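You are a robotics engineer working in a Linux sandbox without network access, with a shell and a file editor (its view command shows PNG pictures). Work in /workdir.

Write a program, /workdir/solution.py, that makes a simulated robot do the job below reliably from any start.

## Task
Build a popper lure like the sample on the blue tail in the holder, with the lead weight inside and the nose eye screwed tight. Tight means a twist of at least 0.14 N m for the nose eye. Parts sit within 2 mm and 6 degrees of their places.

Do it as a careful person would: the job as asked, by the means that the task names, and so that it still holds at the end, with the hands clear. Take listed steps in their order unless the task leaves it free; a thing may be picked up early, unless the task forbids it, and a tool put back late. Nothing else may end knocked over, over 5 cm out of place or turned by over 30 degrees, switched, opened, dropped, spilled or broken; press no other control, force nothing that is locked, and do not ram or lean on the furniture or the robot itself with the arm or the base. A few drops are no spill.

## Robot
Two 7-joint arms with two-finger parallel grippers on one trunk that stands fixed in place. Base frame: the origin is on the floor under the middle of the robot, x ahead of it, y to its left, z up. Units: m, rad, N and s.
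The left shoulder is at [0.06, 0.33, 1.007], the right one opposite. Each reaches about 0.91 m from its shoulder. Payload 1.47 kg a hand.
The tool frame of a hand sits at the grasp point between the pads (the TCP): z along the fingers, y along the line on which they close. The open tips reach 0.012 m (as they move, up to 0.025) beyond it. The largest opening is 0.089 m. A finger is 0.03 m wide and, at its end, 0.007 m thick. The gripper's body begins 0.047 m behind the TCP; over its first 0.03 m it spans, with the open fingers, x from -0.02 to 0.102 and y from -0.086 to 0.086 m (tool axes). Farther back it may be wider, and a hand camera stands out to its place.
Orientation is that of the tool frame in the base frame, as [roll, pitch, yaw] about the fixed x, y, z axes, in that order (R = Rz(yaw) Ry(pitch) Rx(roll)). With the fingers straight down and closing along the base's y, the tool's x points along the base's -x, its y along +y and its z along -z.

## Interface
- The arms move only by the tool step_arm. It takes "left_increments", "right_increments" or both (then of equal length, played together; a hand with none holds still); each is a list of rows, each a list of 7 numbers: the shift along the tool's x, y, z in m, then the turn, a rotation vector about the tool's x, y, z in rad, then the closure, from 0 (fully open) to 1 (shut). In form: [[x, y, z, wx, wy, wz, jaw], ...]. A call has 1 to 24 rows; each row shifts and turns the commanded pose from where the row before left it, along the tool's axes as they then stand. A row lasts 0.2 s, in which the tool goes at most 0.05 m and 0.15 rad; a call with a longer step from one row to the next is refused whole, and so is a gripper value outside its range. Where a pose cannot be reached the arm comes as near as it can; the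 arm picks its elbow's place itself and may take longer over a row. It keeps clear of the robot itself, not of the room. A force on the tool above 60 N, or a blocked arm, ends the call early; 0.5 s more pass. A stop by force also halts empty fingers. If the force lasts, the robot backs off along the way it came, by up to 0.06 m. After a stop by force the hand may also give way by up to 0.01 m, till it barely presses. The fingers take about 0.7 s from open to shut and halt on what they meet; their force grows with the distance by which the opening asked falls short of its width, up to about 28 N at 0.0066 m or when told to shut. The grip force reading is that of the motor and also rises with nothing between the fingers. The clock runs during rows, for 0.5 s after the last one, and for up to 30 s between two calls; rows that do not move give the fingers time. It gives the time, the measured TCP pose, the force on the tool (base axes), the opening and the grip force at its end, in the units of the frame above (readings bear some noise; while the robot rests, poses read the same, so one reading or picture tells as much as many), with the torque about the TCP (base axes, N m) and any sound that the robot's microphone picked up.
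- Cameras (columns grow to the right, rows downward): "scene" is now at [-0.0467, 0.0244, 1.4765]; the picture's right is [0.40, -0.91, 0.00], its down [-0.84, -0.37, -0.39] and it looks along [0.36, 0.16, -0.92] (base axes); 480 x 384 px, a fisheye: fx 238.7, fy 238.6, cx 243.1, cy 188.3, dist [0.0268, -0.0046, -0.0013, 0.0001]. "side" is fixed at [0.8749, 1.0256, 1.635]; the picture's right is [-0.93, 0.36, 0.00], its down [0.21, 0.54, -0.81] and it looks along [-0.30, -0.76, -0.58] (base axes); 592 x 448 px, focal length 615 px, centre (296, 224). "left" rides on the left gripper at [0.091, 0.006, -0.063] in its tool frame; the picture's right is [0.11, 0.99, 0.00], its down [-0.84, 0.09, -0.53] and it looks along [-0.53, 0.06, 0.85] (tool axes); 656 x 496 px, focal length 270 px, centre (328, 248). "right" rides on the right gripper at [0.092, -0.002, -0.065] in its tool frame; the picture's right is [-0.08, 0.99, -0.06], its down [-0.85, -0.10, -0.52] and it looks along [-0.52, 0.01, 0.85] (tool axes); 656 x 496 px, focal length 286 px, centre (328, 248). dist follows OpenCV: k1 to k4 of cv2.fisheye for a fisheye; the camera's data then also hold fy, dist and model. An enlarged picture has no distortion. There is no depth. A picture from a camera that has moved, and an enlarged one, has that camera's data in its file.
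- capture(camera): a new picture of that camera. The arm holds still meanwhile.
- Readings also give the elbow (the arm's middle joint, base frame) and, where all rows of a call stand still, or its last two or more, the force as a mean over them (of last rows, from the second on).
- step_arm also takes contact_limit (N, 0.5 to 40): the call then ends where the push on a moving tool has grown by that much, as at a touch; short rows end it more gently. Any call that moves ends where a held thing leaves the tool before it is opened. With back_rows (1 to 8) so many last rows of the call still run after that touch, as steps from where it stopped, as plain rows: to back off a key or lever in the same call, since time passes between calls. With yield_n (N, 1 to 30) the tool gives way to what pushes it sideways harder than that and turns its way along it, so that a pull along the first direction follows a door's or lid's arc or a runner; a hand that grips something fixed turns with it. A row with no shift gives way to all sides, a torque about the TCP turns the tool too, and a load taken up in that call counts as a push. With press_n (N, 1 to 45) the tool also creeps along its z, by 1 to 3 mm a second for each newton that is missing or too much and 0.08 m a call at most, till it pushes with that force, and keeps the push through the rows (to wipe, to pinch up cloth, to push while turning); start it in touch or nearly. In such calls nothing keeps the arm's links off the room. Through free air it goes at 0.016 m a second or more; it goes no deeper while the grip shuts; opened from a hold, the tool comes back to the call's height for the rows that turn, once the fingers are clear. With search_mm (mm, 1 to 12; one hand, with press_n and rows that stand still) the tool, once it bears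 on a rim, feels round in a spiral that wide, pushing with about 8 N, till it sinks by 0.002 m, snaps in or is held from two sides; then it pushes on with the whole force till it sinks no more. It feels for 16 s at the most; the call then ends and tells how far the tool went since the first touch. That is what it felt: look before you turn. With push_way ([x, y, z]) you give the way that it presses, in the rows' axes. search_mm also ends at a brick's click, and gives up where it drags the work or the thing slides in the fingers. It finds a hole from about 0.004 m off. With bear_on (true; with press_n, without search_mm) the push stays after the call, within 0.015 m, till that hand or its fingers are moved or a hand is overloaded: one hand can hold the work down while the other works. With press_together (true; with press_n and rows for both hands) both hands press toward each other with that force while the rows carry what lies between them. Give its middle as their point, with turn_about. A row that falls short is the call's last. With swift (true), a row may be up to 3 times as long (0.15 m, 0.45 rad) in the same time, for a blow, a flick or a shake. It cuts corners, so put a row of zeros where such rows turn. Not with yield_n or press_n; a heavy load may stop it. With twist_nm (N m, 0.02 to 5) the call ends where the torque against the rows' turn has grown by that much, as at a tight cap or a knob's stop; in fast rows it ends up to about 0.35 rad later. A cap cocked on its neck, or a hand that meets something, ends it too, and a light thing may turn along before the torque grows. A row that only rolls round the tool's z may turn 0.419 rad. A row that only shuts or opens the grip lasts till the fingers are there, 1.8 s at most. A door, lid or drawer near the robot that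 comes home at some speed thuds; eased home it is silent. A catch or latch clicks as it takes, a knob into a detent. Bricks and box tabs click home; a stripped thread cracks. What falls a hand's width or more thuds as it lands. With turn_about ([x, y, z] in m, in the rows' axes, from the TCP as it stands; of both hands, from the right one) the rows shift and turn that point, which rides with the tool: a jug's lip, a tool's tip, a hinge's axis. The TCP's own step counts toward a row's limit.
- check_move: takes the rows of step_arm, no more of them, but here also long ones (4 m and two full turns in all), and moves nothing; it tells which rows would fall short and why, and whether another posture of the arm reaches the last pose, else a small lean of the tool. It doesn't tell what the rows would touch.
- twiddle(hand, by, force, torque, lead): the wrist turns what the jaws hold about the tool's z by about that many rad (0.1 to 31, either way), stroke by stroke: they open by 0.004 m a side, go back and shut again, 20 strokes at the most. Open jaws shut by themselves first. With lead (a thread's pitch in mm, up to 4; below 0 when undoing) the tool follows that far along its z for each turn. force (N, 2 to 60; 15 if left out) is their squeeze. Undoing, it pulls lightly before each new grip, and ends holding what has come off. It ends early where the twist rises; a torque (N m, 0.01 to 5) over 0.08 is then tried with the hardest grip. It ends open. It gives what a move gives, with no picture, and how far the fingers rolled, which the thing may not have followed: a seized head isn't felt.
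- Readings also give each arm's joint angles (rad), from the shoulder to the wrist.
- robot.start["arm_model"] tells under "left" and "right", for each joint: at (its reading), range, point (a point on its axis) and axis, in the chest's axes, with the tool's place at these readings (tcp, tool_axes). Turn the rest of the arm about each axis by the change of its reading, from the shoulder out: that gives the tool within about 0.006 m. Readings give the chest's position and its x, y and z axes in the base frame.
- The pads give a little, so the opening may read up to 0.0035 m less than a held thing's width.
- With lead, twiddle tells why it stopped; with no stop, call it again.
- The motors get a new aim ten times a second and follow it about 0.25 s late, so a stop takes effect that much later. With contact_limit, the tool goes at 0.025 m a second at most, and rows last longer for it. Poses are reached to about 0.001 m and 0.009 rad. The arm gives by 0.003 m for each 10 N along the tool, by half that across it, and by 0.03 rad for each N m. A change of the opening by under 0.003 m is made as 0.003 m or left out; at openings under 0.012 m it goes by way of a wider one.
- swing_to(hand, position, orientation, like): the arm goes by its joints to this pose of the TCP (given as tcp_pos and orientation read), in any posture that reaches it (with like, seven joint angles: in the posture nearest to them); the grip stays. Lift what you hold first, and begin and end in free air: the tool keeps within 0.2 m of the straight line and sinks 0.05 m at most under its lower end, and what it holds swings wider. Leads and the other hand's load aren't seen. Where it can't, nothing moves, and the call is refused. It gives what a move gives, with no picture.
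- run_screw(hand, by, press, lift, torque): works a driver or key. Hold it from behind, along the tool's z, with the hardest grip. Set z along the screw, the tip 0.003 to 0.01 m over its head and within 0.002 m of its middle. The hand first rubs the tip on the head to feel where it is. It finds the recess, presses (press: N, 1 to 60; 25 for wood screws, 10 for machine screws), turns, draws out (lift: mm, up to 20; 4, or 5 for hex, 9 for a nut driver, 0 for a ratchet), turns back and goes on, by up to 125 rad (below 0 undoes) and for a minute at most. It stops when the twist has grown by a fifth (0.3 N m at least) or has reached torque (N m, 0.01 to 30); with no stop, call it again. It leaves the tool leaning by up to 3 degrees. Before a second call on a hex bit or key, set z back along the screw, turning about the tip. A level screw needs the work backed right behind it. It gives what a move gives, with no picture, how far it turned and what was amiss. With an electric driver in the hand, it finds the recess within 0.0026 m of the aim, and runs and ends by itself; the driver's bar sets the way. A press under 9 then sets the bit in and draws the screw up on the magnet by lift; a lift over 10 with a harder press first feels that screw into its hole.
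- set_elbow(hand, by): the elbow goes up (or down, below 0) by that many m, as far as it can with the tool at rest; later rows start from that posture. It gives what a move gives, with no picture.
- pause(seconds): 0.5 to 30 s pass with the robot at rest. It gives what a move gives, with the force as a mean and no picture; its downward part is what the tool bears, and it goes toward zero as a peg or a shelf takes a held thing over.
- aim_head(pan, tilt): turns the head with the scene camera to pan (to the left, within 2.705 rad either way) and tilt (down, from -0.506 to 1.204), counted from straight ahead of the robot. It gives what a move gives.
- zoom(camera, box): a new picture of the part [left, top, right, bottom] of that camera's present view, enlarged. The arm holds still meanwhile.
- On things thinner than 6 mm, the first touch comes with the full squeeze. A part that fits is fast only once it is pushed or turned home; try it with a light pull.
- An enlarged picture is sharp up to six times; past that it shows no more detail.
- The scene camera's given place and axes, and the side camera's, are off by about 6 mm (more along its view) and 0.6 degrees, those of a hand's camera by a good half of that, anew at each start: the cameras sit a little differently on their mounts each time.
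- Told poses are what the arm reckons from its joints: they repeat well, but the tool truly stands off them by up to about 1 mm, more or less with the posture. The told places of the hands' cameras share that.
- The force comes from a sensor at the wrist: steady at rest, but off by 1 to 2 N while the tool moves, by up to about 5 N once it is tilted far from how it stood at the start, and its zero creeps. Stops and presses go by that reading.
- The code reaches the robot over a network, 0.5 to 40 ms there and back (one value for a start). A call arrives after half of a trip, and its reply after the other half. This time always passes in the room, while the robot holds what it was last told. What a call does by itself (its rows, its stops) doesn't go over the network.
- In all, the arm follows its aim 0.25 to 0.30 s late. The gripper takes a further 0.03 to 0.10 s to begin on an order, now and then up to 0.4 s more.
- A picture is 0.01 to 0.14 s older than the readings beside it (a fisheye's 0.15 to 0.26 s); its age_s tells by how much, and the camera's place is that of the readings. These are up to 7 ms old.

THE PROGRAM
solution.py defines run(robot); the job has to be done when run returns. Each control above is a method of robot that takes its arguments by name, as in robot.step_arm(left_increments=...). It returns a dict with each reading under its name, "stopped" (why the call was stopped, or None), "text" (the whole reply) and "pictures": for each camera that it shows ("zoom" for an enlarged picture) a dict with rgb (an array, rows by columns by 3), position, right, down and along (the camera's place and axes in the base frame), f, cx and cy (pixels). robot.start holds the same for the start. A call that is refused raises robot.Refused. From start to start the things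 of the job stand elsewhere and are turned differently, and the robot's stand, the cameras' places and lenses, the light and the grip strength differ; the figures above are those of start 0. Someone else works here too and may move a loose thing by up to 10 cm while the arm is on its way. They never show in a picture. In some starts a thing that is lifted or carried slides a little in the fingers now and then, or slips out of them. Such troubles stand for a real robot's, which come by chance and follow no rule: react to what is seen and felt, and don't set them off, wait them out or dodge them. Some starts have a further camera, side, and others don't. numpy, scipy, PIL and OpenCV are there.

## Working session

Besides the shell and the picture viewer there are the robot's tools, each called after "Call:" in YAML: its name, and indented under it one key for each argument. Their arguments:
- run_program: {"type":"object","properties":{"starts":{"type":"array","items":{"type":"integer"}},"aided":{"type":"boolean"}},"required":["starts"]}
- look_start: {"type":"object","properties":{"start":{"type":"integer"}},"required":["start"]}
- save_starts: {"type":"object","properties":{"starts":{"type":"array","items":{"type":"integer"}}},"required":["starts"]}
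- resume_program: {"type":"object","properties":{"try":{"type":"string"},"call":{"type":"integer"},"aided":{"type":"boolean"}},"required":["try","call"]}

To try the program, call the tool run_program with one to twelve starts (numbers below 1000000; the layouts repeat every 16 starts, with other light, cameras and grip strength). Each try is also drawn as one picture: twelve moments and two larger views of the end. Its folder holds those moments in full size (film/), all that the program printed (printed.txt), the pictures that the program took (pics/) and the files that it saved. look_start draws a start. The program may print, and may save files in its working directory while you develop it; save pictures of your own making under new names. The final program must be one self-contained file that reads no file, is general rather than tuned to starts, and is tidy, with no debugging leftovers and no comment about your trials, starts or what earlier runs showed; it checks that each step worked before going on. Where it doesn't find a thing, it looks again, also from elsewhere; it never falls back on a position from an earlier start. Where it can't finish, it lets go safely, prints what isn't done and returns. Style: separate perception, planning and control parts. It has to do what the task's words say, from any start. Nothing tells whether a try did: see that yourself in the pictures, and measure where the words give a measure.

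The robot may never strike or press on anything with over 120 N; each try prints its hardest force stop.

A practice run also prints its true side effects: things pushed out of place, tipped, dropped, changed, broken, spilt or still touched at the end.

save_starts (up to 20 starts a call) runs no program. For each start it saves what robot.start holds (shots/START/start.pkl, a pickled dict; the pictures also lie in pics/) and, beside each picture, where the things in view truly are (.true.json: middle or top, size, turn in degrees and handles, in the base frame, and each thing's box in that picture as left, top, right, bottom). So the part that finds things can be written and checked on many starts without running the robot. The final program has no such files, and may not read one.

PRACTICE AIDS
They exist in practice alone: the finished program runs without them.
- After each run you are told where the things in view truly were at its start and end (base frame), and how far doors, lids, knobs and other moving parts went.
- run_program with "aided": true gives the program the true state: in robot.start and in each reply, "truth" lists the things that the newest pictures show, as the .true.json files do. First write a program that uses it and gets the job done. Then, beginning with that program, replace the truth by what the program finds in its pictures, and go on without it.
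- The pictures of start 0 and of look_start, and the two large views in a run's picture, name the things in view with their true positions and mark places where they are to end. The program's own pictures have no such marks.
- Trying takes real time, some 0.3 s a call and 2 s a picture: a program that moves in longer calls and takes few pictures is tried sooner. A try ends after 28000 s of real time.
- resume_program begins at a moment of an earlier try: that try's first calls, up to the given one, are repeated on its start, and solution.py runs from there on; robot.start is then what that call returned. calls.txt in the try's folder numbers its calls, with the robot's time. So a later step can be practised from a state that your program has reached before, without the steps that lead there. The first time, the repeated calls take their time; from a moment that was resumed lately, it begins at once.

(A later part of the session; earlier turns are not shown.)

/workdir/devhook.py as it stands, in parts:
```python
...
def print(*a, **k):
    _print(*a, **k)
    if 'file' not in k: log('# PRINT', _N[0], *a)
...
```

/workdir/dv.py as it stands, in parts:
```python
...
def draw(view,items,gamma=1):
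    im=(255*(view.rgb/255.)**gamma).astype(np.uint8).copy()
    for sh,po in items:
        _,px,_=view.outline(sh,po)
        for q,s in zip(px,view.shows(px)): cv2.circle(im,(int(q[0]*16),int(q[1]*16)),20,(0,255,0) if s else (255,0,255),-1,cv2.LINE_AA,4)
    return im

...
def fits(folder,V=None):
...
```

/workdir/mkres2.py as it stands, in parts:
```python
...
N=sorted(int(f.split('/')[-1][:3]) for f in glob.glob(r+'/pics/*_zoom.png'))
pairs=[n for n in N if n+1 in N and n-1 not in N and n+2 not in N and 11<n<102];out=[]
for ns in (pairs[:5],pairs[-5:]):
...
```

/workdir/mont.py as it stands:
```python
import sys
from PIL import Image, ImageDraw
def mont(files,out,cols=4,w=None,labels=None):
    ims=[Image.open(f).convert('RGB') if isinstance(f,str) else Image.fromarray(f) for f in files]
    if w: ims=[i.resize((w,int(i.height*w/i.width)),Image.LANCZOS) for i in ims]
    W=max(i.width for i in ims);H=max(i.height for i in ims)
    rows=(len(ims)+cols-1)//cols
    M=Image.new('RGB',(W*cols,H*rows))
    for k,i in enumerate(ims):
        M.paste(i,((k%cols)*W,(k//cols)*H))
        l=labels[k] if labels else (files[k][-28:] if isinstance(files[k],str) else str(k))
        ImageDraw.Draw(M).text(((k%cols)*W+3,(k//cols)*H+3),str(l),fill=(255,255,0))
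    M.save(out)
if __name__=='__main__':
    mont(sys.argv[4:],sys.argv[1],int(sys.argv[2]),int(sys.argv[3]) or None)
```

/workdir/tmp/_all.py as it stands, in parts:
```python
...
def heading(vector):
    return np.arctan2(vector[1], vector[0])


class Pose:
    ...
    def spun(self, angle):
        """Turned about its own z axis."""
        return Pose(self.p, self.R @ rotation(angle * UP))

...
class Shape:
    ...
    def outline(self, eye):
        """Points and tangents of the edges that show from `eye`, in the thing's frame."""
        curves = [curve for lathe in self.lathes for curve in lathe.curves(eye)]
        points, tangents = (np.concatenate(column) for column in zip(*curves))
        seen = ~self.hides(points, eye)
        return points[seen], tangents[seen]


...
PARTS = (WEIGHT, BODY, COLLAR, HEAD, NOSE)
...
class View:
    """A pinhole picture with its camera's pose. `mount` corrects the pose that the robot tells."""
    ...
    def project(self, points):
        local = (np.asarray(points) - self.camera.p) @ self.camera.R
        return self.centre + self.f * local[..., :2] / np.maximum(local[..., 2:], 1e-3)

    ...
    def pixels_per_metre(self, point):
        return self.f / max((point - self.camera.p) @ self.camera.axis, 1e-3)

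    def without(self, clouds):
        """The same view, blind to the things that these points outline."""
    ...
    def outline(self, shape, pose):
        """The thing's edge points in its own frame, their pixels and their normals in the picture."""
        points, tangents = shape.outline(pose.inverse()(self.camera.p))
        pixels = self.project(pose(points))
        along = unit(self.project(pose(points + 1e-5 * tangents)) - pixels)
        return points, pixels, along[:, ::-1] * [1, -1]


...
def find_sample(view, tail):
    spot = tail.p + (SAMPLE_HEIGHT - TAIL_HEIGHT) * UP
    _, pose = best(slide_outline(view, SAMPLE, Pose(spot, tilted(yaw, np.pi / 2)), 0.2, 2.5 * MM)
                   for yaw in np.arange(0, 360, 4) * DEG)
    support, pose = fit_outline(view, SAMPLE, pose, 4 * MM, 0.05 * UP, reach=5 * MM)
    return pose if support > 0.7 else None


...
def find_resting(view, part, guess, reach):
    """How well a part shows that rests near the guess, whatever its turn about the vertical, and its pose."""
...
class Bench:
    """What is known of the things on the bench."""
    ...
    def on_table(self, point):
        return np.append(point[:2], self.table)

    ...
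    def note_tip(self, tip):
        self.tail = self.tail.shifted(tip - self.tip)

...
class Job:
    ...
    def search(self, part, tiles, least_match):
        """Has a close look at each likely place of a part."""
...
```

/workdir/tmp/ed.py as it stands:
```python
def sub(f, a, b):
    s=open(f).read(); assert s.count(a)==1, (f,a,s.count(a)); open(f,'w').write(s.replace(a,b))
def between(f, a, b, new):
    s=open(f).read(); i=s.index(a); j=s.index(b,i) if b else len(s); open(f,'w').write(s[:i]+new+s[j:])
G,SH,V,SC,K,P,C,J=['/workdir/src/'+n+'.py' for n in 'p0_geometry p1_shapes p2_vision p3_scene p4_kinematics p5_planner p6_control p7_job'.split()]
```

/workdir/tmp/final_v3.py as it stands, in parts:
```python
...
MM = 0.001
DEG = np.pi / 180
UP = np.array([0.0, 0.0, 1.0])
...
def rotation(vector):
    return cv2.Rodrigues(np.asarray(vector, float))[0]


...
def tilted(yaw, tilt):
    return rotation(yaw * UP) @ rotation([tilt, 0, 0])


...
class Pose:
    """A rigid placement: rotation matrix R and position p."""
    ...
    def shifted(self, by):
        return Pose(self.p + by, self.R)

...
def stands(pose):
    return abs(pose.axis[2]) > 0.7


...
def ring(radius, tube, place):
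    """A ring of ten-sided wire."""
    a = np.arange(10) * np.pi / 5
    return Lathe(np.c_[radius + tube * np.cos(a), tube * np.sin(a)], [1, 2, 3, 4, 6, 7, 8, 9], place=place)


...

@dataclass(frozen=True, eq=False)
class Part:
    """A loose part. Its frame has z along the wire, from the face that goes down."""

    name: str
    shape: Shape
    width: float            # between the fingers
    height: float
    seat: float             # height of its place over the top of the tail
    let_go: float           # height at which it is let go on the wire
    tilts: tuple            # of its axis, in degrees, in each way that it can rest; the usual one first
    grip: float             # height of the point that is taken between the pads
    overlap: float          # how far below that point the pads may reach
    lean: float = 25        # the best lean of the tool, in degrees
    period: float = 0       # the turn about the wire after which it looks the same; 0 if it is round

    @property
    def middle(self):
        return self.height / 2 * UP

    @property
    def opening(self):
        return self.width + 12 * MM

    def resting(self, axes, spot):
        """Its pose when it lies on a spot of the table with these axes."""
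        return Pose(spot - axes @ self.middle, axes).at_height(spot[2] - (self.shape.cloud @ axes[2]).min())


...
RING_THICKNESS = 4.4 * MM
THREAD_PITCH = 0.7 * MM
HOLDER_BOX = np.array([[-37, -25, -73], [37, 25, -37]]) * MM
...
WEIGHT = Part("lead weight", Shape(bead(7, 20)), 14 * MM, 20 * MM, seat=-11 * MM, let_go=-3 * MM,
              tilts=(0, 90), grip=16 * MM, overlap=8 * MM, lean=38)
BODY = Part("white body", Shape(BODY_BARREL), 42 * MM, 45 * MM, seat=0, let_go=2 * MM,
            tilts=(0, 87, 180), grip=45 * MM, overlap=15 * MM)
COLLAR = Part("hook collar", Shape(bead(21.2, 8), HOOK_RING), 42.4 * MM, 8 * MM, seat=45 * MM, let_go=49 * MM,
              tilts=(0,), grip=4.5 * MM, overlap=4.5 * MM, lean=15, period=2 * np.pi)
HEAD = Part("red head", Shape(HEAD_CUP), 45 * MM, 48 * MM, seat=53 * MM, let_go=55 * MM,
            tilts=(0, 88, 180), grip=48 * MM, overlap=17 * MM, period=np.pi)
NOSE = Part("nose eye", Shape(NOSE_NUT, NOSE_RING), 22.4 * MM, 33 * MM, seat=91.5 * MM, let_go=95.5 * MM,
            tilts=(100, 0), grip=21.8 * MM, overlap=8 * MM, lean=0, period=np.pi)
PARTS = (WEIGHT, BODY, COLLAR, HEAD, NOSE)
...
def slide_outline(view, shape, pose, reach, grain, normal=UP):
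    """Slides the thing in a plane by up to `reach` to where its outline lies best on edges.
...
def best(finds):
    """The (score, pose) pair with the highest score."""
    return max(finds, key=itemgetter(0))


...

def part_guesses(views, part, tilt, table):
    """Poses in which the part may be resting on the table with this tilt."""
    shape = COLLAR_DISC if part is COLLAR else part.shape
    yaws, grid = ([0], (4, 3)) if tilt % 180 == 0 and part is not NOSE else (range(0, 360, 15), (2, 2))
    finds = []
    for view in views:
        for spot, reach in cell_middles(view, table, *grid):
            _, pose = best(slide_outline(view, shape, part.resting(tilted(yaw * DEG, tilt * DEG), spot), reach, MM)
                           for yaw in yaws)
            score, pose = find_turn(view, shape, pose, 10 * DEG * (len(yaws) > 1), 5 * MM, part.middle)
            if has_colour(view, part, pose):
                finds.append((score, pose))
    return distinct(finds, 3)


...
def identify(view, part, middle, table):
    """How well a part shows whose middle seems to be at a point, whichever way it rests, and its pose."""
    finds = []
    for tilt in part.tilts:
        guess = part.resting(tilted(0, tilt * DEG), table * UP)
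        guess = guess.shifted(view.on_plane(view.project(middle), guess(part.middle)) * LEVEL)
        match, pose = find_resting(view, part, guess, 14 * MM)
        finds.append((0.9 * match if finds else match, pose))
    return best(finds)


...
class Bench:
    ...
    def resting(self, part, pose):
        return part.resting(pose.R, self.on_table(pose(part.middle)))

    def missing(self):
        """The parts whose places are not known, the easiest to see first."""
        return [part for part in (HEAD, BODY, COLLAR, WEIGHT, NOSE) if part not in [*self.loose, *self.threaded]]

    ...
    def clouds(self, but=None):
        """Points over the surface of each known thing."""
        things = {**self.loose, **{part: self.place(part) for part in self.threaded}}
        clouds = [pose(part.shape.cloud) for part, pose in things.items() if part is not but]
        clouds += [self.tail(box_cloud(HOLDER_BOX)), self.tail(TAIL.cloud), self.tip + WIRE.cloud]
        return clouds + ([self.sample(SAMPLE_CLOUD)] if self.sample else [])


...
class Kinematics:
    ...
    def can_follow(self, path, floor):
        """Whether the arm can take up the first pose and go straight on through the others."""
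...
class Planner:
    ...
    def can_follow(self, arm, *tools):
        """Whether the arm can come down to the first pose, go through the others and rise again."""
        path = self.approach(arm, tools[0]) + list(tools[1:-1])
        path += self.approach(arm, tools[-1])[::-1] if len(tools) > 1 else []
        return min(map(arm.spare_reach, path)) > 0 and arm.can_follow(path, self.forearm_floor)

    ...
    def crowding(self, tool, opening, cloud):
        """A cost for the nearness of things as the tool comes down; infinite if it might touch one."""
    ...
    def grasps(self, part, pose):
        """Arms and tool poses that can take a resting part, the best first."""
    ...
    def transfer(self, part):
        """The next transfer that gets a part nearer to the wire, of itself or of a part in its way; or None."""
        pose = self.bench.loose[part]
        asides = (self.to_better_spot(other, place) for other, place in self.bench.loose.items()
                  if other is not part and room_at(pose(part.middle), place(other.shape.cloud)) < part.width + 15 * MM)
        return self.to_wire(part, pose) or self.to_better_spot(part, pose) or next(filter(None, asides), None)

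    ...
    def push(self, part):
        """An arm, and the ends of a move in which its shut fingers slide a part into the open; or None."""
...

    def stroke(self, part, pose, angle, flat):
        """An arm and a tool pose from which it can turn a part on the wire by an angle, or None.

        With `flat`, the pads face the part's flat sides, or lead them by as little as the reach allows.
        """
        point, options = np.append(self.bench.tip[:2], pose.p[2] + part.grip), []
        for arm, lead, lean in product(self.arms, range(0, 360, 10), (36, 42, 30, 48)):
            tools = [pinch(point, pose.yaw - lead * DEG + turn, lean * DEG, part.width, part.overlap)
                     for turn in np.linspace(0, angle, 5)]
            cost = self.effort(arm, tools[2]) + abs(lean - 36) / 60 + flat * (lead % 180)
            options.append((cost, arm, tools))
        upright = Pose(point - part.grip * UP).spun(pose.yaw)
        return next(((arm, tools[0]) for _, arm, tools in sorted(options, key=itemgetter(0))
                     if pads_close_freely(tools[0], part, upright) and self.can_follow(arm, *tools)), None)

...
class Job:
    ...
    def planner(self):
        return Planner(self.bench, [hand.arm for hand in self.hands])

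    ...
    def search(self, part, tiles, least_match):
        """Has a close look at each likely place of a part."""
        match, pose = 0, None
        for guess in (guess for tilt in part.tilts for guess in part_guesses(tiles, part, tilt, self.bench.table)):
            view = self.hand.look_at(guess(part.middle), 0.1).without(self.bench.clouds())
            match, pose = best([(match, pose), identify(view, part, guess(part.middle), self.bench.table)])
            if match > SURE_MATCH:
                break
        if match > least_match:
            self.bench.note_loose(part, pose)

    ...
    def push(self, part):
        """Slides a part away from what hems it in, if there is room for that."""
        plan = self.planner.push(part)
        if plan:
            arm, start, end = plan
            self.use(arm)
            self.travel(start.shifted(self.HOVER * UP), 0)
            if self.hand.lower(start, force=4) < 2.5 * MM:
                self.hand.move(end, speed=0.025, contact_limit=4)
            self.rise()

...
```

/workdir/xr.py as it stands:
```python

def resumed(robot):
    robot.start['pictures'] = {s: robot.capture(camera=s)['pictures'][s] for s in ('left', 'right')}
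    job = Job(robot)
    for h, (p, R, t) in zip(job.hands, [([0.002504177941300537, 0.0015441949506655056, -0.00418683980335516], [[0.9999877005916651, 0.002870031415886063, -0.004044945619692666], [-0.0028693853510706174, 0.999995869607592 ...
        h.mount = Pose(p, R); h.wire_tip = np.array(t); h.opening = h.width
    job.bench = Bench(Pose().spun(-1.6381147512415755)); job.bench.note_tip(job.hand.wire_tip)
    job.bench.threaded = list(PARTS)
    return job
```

Call:
run_program:
  starts: [212,213,214,215,216,217,218,219,220,221,222,223]

```text
start 212: the program ran to its end; ended at 801 s after 505 calls; force stops 0; side effects: none; picture: runs/036_start212/film.png
truly, at the start (base frame, m): lead weight middle [0.526, 0.161, 0.806], turned 103.0 degrees; white lure body middle [0.637, -0.129, 0.819], turned 49.0 degrees; silver hook collar middle [0.574, 0.039, 0.8], turned 10.0 degrees; red lure head middle [0.514, -0.177, 0.82], turned -52.0 degrees; nose eye middle [0.584, 0.092, 0.801], turned -167.0 degrees; blue lure tail middle [0.62, -0.065, 0.884], turned -93.0 degrees
truly, at the end (base frame, m): lead weight middle [0.62, -0.065, 0.868], turned 96.0 degrees; white lure body middle [0.62, -0.065, 0.892], turned -45.0 degrees; silver hook collar middle [0.619, -0.07, 0.918], turned -99.0 degrees; red lure head middle [0.62, -0.065, 0.946], turned 85.0 degrees; nose eye middle [0.62, -0.065, 0.978], turned 47.0 degrees
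truly, parts that move: tackle drawer slides from 0 (shut) to 320 (open) mm: 28.4 at the start, 28.4 to 28.4 on the way, 28.4 at the end; tool drawer slides from 0 (shut) to 320 (open) mm: 50.1 at the start, 50.1 to 50.1 on the way, 50.1 at the end
Setback with the lead weight: it is no longer where it was.
The lure is built and its nose eye is tight.

start 213: the program ran to its end; ended at 787 s after 504 calls; force stops 0; side effects: none; picture: runs/036_start213/film.png
truly, at the start (base frame, m): lead weight middle [0.514, 0.032, 0.801], turned -34.0 degrees; white lure body middle [0.506, 0.135, 0.814], turned -46.0 degrees; silver hook collar middle [0.623, 0.262, 0.795], turned 102.0 degrees; red lure head middle [0.553, 0.215, 0.815], turned -38.0 degrees; nose eye middle [0.642, -0.049, 0.796], turned 76.0 degrees; blue lure tail middle [0.619, 0.081, 0.879], turned -83.0 degrees
truly, at the end (base frame, m): lead weight middle [0.619, 0.081, 0.863], turned -30.0 degrees; white lure body middle [0.619, 0.081, 0.887], turned -14.0 degrees; silver hook collar middle [0.619, 0.076, 0.913], turned -87.0 degrees; red lure head middle [0.619, 0.081, 0.941], turned -85.0 degrees; nose eye middle [0.619, 0.081, 0.972], turned 59.0 degrees
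truly, parts that move: tackle drawer slides from 0 (shut) to 320 (open) mm: 0 at the start, 0 to 0 on the way, 0 at the end; degreaser bottle trigger turns from 0 (shut) to 20 (open) degrees: -0 at the start, -0 to -0 on the way, -0 at the end; tool drawer slides from 0 (shut) to 320 (open) mm: 0 at the start, 0 to 0 on the way, 0 at the end
Setback with the red head: the fingers did not get hold of it.
Setback with the nose eye: it slipped out of the fingers.
The lure is built and its nose eye is tight.

start 214: the program ran to its end; ended at 766 s after 485 calls; force stops 0; side effects: none; picture: runs/036_start214/film.png
truly, at the start (base frame, m): lead weight middle [0.519, 0.081, 0.809], turned 120.0 degrees; white lure body middle [0.529, -0.015, 0.822], turned 11.0 degrees; silver hook collar middle [0.528, 0.207, 0.803], turned 84.0 degrees; red lure head middle [0.66, 0.254, 0.823], turned 3.0 degrees; nose eye middle [0.546, 0.044, 0.804], turned -153.0 degrees; blue lure tail middle [0.629, 0.061, 0.887], turned -86.0 degrees
truly, at the end (base frame, m): lead weight middle [0.629, 0.06, 0.871], turned 126.0 degrees; white lure body middle [0.629, 0.061, 0.895], turned 2.0 degrees; silver hook collar middle [0.63, 0.056, 0.921], turned -87.0 degrees; red lure head middle [0.63, 0.06, 0.949], turned -85.0 degrees; nose eye middle [0.63, 0.06, 0.981], turned 61.0 degrees
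truly, parts that move: tackle drawer slides from 0 (shut) to 320 (open) mm: 0 at the start, 0 to 0 on the way, 0 at the end; tool drawer slides from 0 (shut) to 320 (open) mm: 35 at the start, 35 to 35 on the way, 35 at the end
Setback with the hook collar: it slipped out of the fingers.
The lure is built and its nose eye is tight.

start 215: the program ran to its end; ended at 667 s after 416 calls; force stops 0; side effects: none; picture: runs/036_start215/film.png
truly, at the start (base frame, m): lead weight middle [0.58, 0.038, 0.802], turned -28.0 degrees; white lure body middle [0.637, -0.052, 0.814], turned -128.0 degrees; silver hook collar middle [0.571, 0.172, 0.796], turned -111.0 degrees; red lure head middle [0.636, 0.207, 0.816], turned 88.0 degrees; nose eye middle [0.535, 0.041, 0.797], turned -156.0 degrees; blue lure tail middle [0.652, 0.072, 0.88], turned -89.0 degrees
truly, at the end (base frame, m): lead weight middle [0.652, 0.072, 0.864], turned -10.0 degrees; white lure body middle [0.652, 0.072, 0.887], turned -99.0 degrees; silver hook collar middle [0.652, 0.068, 0.914], turned -91.0 degrees; red lure head middle [0.652, 0.073, 0.942], turned 88.0 degrees; nose eye middle [0.652, 0.072, 0.973], turned 55.0 degrees
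truly, parts that move: tackle drawer slides from 0 (shut) to 320 (open) mm: 0 at the start, 0 to 0 on the way, 0 at the end
The lure is built and its nose eye is tight.

start 216: the program ran to its end; ended at 844 s after 541 calls; force stops 0; side effects: none; picture: runs/036_start216/film.png
truly, at the start (base frame, m): lead weight middle [0.607, 0.325, 0.816], turned 130.0 degrees; white lure body middle [0.664, 0.014, 0.829], turned -178.0 degrees; silver hook collar middle [0.578, 0.202, 0.81], turned 178.0 degrees; red lure head middle [0.564, 0.019, 0.83], turned 22.0 degrees; nose eye middle [0.696, -0.049, 0.811], turned -68.0 degrees; blue lure tail middle [0.654, 0.093, 0.894], turned -88.0 degrees
truly, at the end (base frame, m): lead weight middle [0.654, 0.093, 0.878], turned 98.0 degrees; white lure body middle [0.654, 0.093, 0.902], turned 178.0 degrees; silver hook collar middle [0.654, 0.088, 0.928], turned -93.0 degrees; red lure head middle [0.654, 0.094, 0.956], turned -93.0 degrees; nose eye middle [0.654, 0.094, 0.988], turned -12.0 degrees
truly, parts that move: tackle drawer slides from 0 (shut) to 320 (open) mm: 0 at the start, 0 to 0 on the way, 0 at the end; degreaser bottle trigger turns from 0 (shut) to 20 (open) degrees: -0 at the start, -0 to -0 on the way, -0 at the end; tool drawer slides from 0 (shut) to 320 (open) mm: 0 at the start, 0 to 0 on the way, 0 at the end
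Setback with the white body: the fingers did not get hold of it.
Setback with the red head: it slipped out of the fingers.
The lure is built and its nose eye is tight.

start 217: the program ran to its end; ended at 687 s after 427 calls; force stops 0; side effects: none; picture: runs/036_start217/film.png
truly, at the start (base frame, m): lead weight middle [0.71, 0.237, 0.8], turned 3.0 degrees; white lure body middle [0.619, 0.034, 0.813], turned -94.0 degrees; silver hook collar middle [0.705, 0.049, 0.794], turned 169.0 degrees; red lure head middle [0.642, 0.26, 0.814], turned -88.0 degrees; nose eye middle [0.651, 0.337, 0.795], turned 111.0 degrees
truly, at the end (base frame, m): lead weight middle [0.714, 0.135, 0.862], turned 5.0 degrees; white lure body middle [0.714, 0.134, 0.886], turned -93.0 degrees; silver hook collar middle [0.714, 0.13, 0.912], turned -88.0 degrees; red lure head middle [0.714, 0.135, 0.94], turned -87.0 degrees; nose eye middle [0.714, 0.135, 0.972], turned 114.0 degrees
truly, parts that move: tackle drawer slides from 0 (shut) to 320 (open) mm: 0 at the start, 0 to 0 on the way, 0 at the end; tool drawer slides from 0 (shut) to 320 (open) mm: 40 at the start, 40 to 40 on the way, 40 at the end
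The lure is built and its nose eye is tight.

start 218: the program ran to its end; ended at 755 s after 446 calls; force stops 0; side effects: none; picture: runs/036_start218/film.png
truly, at the start (base frame, m): lead weight middle [0.68, -0.24, 0.81], turned -138.0 degrees; white lure body middle [0.617, 0.159, 0.823], turned 127.0 degrees; silver hook collar middle [0.603, -0.037, 0.804], turned -75.0 degrees; red lure head middle [0.712, 0.066, 0.824], turned 10.0 degrees; nose eye middle [0.642, -0.131, 0.805], turned 153.0 degrees
truly, at the end (base frame, m): lead weight middle [0.707, -0.106, 0.872], turned -131.0 degrees; white lure body middle [0.707, -0.106, 0.896], turned 121.0 degrees; silver hook collar middle [0.707, -0.111, 0.922], turned -95.0 degrees; red lure head middle [0.707, -0.105, 0.95], turned -95.0 degrees; nose eye middle [0.707, -0.106, 0.981], turned 44.0 degrees
truly, parts that move: tackle drawer slides from 0 (shut) to 320 (open) mm: 0 at the start, 0 to 0 on the way, 0 at the end; tool drawer slides from 0 (shut) to 320 (open) mm: 0 at the start, 0 to 0 on the way, 0 at the end
The lure is built and its nose eye is tight.

start 219: the program ran to its end; ended at 791 s after 483 calls; force stops 0; side effects: none; picture: runs/036_start219/film.png
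truly, at the start (base frame, m): lead weight middle [0.706, 0.138, 0.803], turned 154.0 degrees; white lure body middle [0.683, -0.061, 0.815], turned -57.0 degrees; silver hook collar middle [0.698, 0.202, 0.797], turned 151.0 degrees; red lure head middle [0.6, -0.05, 0.817], turned 135.0 degrees; nose eye middle [0.641, 0.09, 0.797], turned 67.0 degrees; blue lure tail middle [0.71, 0.045, 0.881], turned -93.0 degrees
truly, at the end (base frame, m): lead weight middle [0.711, 0.045, 0.865], turned 164.0 degrees; white lure body middle [0.711, 0.045, 0.888], turned -18.0 degrees; silver hook collar middle [0.711, 0.04, 0.915], turned -94.0 degrees; red lure head middle [0.711, 0.045, 0.942], turned 85.0 degrees; nose eye middle [0.71, 0.045, 0.974], turned 50.0 degrees
truly, parts that move: tackle drawer slides from 0 (shut) to 320 (open) mm: 0 at the start, 0 to 0 on the way, 0 at the end
The lure is built and its nose eye is tight.

start 220: the program ran to its end; ended at 790 s after 484 calls; force stops 0; side effects: none; picture: runs/036_start220/film.png
truly, at the start (base frame, m): lead weight middle [0.724, -0.093, 0.814], turned -70.0 degrees; white lure body middle [0.593, 0.181, 0.827], turned 93.0 degrees; silver hook collar middle [0.654, 0.281, 0.808], turned 172.0 degrees; red lure head middle [0.607, 0.125, 0.828], turned 87.0 degrees; nose eye middle [0.613, -0.029, 0.809], turned 25.0 degrees
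truly, at the end (base frame, m): lead weight middle [0.666, 0.033, 0.876], turned -57.0 degrees; white lure body middle [0.666, 0.033, 0.9], turned -134.0 degrees; silver hook collar middle [0.666, 0.028, 0.926], turned -89.0 degrees; red lure head middle [0.666, 0.033, 0.954], turned 90.0 degrees; nose eye middle [0.666, 0.033, 0.986], turned -12.0 degrees
truly, parts that move: tackle drawer slides from 0 (shut) to 320 (open) mm: 59.6 at the start, 59.6 to 59.6 on the way, 59.6 at the end; tool drawer slides from 0 (shut) to 320 (open) mm: 0 at the start, 0 to 0 on the way, 0 at the end
The lure is built and its nose eye is tight.

start 221: the program ran to its end; ended at 767 s after 466 calls; force stops 0; side effects: none; picture: runs/036_start221/film.png
truly, at the start (base frame, m): lead weight middle [0.687, -0.042, 0.814], turned -144.0 degrees; white lure body middle [0.626, -0.002, 0.827], turned 104.0 degrees; silver hook collar middle [0.717, 0.19, 0.808], turned -22.0 degrees; red lure head middle [0.649, 0.121, 0.828], turned -30.0 degrees; nose eye middle [0.689, -0.116, 0.809], turned -3.0 degrees
truly, at the end (base frame, m): lead weight middle [0.733, 0.02, 0.876], turned -168.0 degrees; white lure body middle [0.732, 0.02, 0.9], turned 7.0 degrees; silver hook collar middle [0.732, 0.015, 0.926], turned -98.0 degrees; red lure head middle [0.733, 0.02, 0.954], turned -95.0 degrees; nose eye middle [0.733, 0.02, 0.985], turned -16.0 degrees
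truly, parts that move: tackle drawer slides from 0 (shut) to 320 (open) mm: 30.7 at the start, 30.7 to 30.7 on the way, 30.7 at the end
The lure is built and its nose eye is tight.

start 222: the program ran to its end; ended at 1302 s after 1059 calls; force stops 0; side effects: none; picture: runs/036_start222/film.png
truly, at the start (base frame, m): lead weight middle [0.577, 0.06, 0.809], turned -135.0 degrees; white lure body middle [0.508, 0.065, 0.821], turned 50.0 degrees; silver hook collar middle [0.601, -0.043, 0.803], turned 126.0 degrees; red lure head middle [0.603, 0.159, 0.823], turned 43.0 degrees; nose eye middle [0.543, 0.243, 0.804], turned 51.0 degrees; blue lure tail middle [0.631, 0.057, 0.887], turned -93.0 degrees
truly, at the end (base frame, m): lead weight middle [0.631, 0.057, 0.871], turned -107.0 degrees; white lure body middle [0.63, 0.057, 0.894], turned 78.0 degrees; silver hook collar middle [0.631, 0.053, 0.921], turned -90.0 degrees; red lure head middle [0.631, 0.056, 0.949], turned 89.0 degrees; nose eye middle [0.601, 0.107, 0.809], turned 46.0 degrees
truly, parts that move: tackle drawer slides from 0 (shut) to 320 (open) mm: 25.3 at the start, 25.3 to 25.3 on the way, 25.3 at the end
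Setback with the hook collar: the fingers did not get hold of it.
Setback with the hook collar: it slipped out of the fingers.
Setback with the nose eye: it slipped out of the fingers.
Setback with the nose eye: it is not to be seen.
Setback with the nose eye: it is not to be seen.
Setback with the nose eye: it is not to be seen.
Setback with the nose eye: it is not to be seen.
Setback with the nose eye: it is not to be seen.
Setback with the nose eye: it is not to be seen.
Setback with the nose eye: the fingers missed its ring.
Setback with the nose eye: it is not to be seen.
Stopped: the nose eye could not be mounted.
Not mounted: nose eye

start 223: the program ran to its end; ended at 740 s after 451 calls; force stops 0; side effects: none; picture: runs/036_start223/film.png
truly, at the start (base frame, m): lead weight middle [0.57, 0.191, 0.809], turned 31.0 degrees; white lure body middle [0.689, 0.153, 0.822], turned -166.0 degrees; silver hook collar middle [0.653, 0.032, 0.803], turned 125.0 degrees; red lure head middle [0.731, 0.278, 0.823], turned 141.0 degrees; nose eye middle [0.626, 0.142, 0.804], turned 156.0 degrees
truly, at the end (base frame, m): lead weight middle [0.688, 0.091, 0.871], turned 20.0 degrees; white lure body middle [0.688, 0.091, 0.895], turned -136.0 degrees; silver hook collar middle [0.689, 0.087, 0.921], turned -86.0 degrees; red lure head middle [0.689, 0.091, 0.949], turned 94.0 degrees; nose eye middle [0.689, 0.091, 0.981], turned 49.0 degrees
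truly, parts that move: tackle drawer slides from 0 (shut) to 320 (open) mm: 0 at the start, 0 to 0 on the way, 0 at the end; drive head switch turns from 0 (shut) to 48 (open) degrees: -0 at the start, -0 to -0 on the way, -0 at the end
The lure is built and its nose eye is tight.
```

```bash
cd /workdir && export PYTHONPATH=$PYTHONPATH:.:tmp OMP_NUM_THREADS=1; cat > tmp/q14.py <<'E'
from dv import *
import json
def load(f):
    d=json.load(open(f[:-4]+'.json'));d['rgb']=cv2.imread(f)[...,::-1].copy();return View(d)
if __name__=='__main__':
  P=np.array([.601,.107,.809]);ims=[];lab=[];cams=[]
  for f in sorted(glob.glob('runs/036_start222/pics/*_zoom.png'),key=lambda f:int(f.split('/')[-1].split('_')[0])):
    n=int(f.split('/')[-1].split('_')[0])
    if n<330: continue
    v=load(f);c=v.project(P);s=v.pixels_per_metre(P)
    if np.all((c>30)&(c<v.size-30)) and not any(np.linalg.norm(v.camera.p-a)<.02 and b>.8*s for a,b in cams):
        cams.append((v.camera.p,s));h=int(.03*s);ims.append(cv2.resize(cv2.getRectSubPix(v.rgb,(2*h,2*h),tuple(c)),(240,240)));lab.append(n)
  mont(ims[:10],'tmp/m.png',5,None,lab)
E
timeout 400 python3 tmp/q14.py
```

```text
(no output)
```

View /workdir/tmp/m.png

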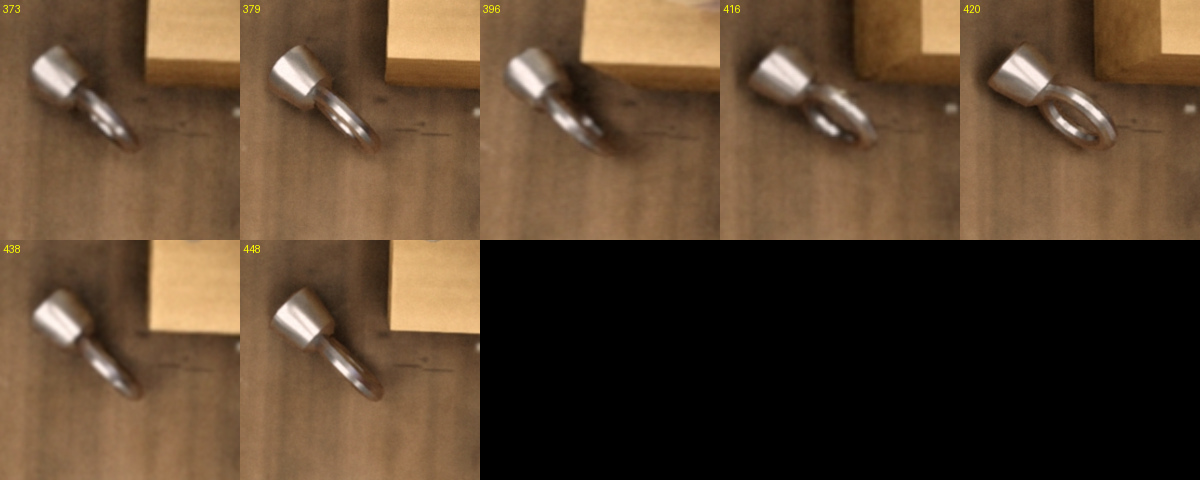

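```bash
cd /workdir && export PYTHONPATH=$PYTHONPATH:.:tmp OMP_NUM_THREADS=1; cp -r src tmp/src_v3; cat > tmp/e36.py <<'E'
from ed import *
sub(SH,'''@dataclass(frozen=True, eq=False)
class Part:''','''def rests(*tilts):
    """The axes of a thing for each tilt of its own axis, in degrees."""
    return tuple(tilted(0, tilt * DEG) for tilt in tilts)


@dataclass(frozen=True, eq=False)
class Part:''')
sub(SH,'''    tilts: tuple            # of its axis, in degrees, in each way that it can rest; the usual one first''',
       '''    rests: tuple            # its axes in each way that it can rest; the usual one first''')
sub(SH,'tilts=(0, 90)','rests=rests(0, 90)')
sub(SH,'tilts=(0, 87, 180)','rests=rests(0, 87, 180)')
sub(SH,'tilts=(0,)','rests=rests(0)')
sub(SH,'tilts=(0, 88, 180)','rests=rests(0, 88, 180)')
sub(SH,'tilts=(100, 0)','rests=(*rests(100, 0), RING_ON_EDGE)')
sub(SH,'''THREAD_PITCH =''','''RING_ON_EDGE = tilted(0, 78 * DEG) @ rotation(90 * DEG * UP)
THREAD_PITCH =''')
sub(SC,'''def part_guesses(views, part, tilt, table):
    """Poses in which the part may be resting on the table with this tilt."""''','''def part_guesses(views, part, axes, table):
    """Poses in which the part may be resting on the table with these axes, whatever its turn about the vertical."""''')
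sub(SC,'''    yaws, grid = ([0], (4, 3)) if tilt % 180 == 0 and part is not NOSE else (range(0, 360, 15), (2, 2))
    finds = []
''','''    yaws, grid = ([0], (4, 3)) if stands(Pose(R=axes)) and part is not NOSE else (range(0, 360, 15), (2, 2))
    turns, finds = [rotation(yaw * DEG * UP) for yaw in yaws], []
''')
sub(SC,'''            _, pose = best(slide_outline(view, shape, part.resting(tilted(yaw * DEG, tilt * DEG), spot), reach, MM)
                           for yaw in yaws)
''','''            _, pose = best(slide_outline(view, shape, part.resting(turn @ axes, spot), reach, MM) for turn in turns)
''')
sub(SC,'''    for tilt in part.tilts:
        guess = part.resting(tilted(0, tilt * DEG), table * UP)
''','''    for axes in part.rests:
        guess = part.resting(axes, table * UP)
''')
sub(J,'for tilt in part.tilts for guess in part_guesses(tiles, part, tilt,','for axes in part.rests for guess in part_guesses(tiles, part, axes,')
sub(SC,'''    def missing(self):''','''    def is_on_edge(self, part):
        """Whether it is the nose eye, balanced on the edge of its ring."""
        return part is NOSE and abs(self.loose[part].R[2, 0]) > 0.7

    def missing(self):''')
sub(P,'''        pose = self.bench.loose[part]
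        asides =''','''        if self.bench.is_on_edge(part):
            return None
        pose = self.bench.loose[part]
        asides =''')
sub(P,'''    def stroke(self,''','''    def lay_flat(self, part):
        """An arm, and the ends of a move in which its shut fingers tip a ring off its edge; or None."""
        others = np.concatenate(self.bench.clouds(but=part))
        for arm, tool in self.grasps(part, self.bench.loose[part]):
            end = tool.shifted((part.overlap + 5 * MM) * UP)
            for side in (0.5, -0.5):
                start = end.shifted(side * part.opening * tool.R[:, 1])
                if self.crowding(start, 0, others) < np.inf and self.can_follow(arm, start, end):
                    return arm, start, end
        return self.push(part)

    def stroke(self,''')
sub(J,'''        """Slides a part away from what hems it in, if there is room for that."""
        plan = self.planner.push(part)
''','''        """Tips a part off its edge, or slides it away from what hems it in, if there is room for that."""
        plan = self.planner.lay_flat(part) if self.bench.is_on_edge(part) else self.planner.push(part)
''')
E
python3 tmp/e36.py
cat > tmp/q15.py <<'E'
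from q14 import *
for n in (373,396,416,438):
    v=load('runs/036_start222/pics/%d_zoom.png'%n);print(n,[np.round(g(NOSE.middle)*1e3) for g in part_guesses([v],NOSE,RING_ON_EDGE,.799)])
for n in (379,420,448):
    m,p=identify(load('runs/036_start222/pics/%d_zoom.png'%n),NOSE,np.array([.601,.107,.809]),.799);print(n,'%.2f'%m,p(NOSE.middle)*1e3,p.R[2])
R=[]
for i,(n,a) in enumerate(x for f in('runs/028_start187','runs/028_start183','runs/028_start181','runs/028_start182') for x in fits(f) if x[0]=='identify' and x[1][1] is NOSE):
    m,p=identify(*a);R.append((round(float(m),2),bool(abs(p.R[2,0])>.7)))
print('on-edge wins on other pictures',sorted(m for m,e in R if e),'of',len(R))
E
timeout 500 python3 tmp/q15.py; sed -i 's/11<n<102/11<n<int(sys.argv[5])/' mkres2.py; ls runs/036_start222/pics | grep -E "left.png|right.png" | sort -n | head -12 | tr '\n' ' '
```

```text
373 [array([ 606., -183.,  809.]), array([410.,  11., 809.]), array([616.,  83., 809.])]
396 [array([462., 137., 809.]), array([613.,  50., 809.]), array([616.,  95., 809.])]
416 [array([642., -14., 809.]), array([483., 162., 809.]), array([489., 207., 809.])]
438 [array([667.,  39., 809.]), array([ 616., -164.,  809.]), array([646.,  -6., 809.])]
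379 0.38 [604.46 113.77 809.11] [0.98 0.   0.21]
420 0.48 [605.14 112.12 809.11] [0.98 0.   0.21]
448 0.33 [606.1 116.  815.5] [0. 0. 1.]
on-edge wins on other pictures [] of 19
000_left.png 000_right.png 007_right.png 092_left.png 191_left.png 216_left.png 233_left.png 372_left.png 393_left.png 415_left.png 437_left.png 480_left.png 
```

```bash
cd /workdir && export PYTHONPATH=$PYTHONPATH:.:tmp OMP_NUM_THREADS=1; timeout 200 python3 mkres2.py runs/036_start222 0.631 0.057 0.887 92; cat > tmp/q16.py <<'E'
from q14 import *
import re,json
M=eval(re.search(r'zip\(job.hands, (.*)\):',open('xr.py').read())[1]);mount=Pose(*M[1][:2])
b=Bench(Pose().spun(-93*DEG));b.note_tip(np.array(M[1][2]));b.threaded=list(PARTS[:4])
def ld(n,kind='zoom'):
    f='runs/036_start222/pics/%d_%s'%(n,kind);d=json.load(open(f+'.json'));d['rgb']=cv2.imread(f+'.png')[...,::-1].copy();return View(d,mount)
b.sample=find_sample(ld(372,'left'),b.tail)
P=np.array([.601,.107,.809])
if __name__=='__main__':
  for s in (372,393,415,437):
    T=[ld(n).without(b.clouds()) for n in range(s+1,s+5)];print(s,[[int(np.linalg.norm(g(NOSE.middle)-P)*1e3) for g in part_guesses(T,NOSE,a,b.table)] for a in NOSE.rests])
  ims=[]
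  for n in (379,420,448):
    v=ld(n).without(b.clouds());m,p=find_resting(v,NOSE,NOSE.resting(RING_ON_EDGE,b.on_table(P)),.014);print(n,'%.2f'%m,'dir %.2f'%slide_outline(v,NOSE.shape,p,0,.4*MM)[0],p(NOSE.middle)*1e3,heading(p.axis)/DEG,'px/mm %.1f'%(v.pixels_per_metre(P)/1e3),len(v.outline(NOSE.shape,p)[0]))
    ims.append(cv2.resize(cv2.getRectSubPix(draw(v,[(NOSE.shape,p)]),(220,220),tuple(v.project(P))),(400,400)))
  mont(ims,'tmp/m.png',3)
E
timeout 300 python3 tmp/q16.py
```

```text
[14, 21, 29, 36, 43] 5 [-1.88 -1.96 -4.59] [630.21  57.01 971.63] -93.02331835187861
[56, 63, 71, 78, 85] 5 [7.46 2.38 4.7 ] [630.34  56.25 971.42] -91.63437966014939
372 [[255, 151, 18], [207, 276, 241], [295, 281, 217]]Traceback (most recent call last):
  File "/workdir/tmp/q16.py", line 11, in <module>
    T=[ld(n).without(b.clouds()) for n in range(s+1,s+5)];print(s,[[int(np.linalg.norm(g(NOSE.middle)-P)*1e3) for g in part_guesses(T,NOSE,a,b.table)] for a in NOSE.rests])
       ~~^^^
  File "/workdir/tmp/q16.py", line 6, in ld
    f='runs/036_start222/pics/%d_%s'%(n,kind);d=json.load(open(f+'.json'));d['rgb']=cv2.imread(f+'.png')[...,::-1].copy();return View(d,mount)
                                                          ~~~~^^^^^^^^^^^
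FileNotFoundError: [Errno 2] No such file or directory: 'runs/036_start222/pics/395_zoom.json'
```

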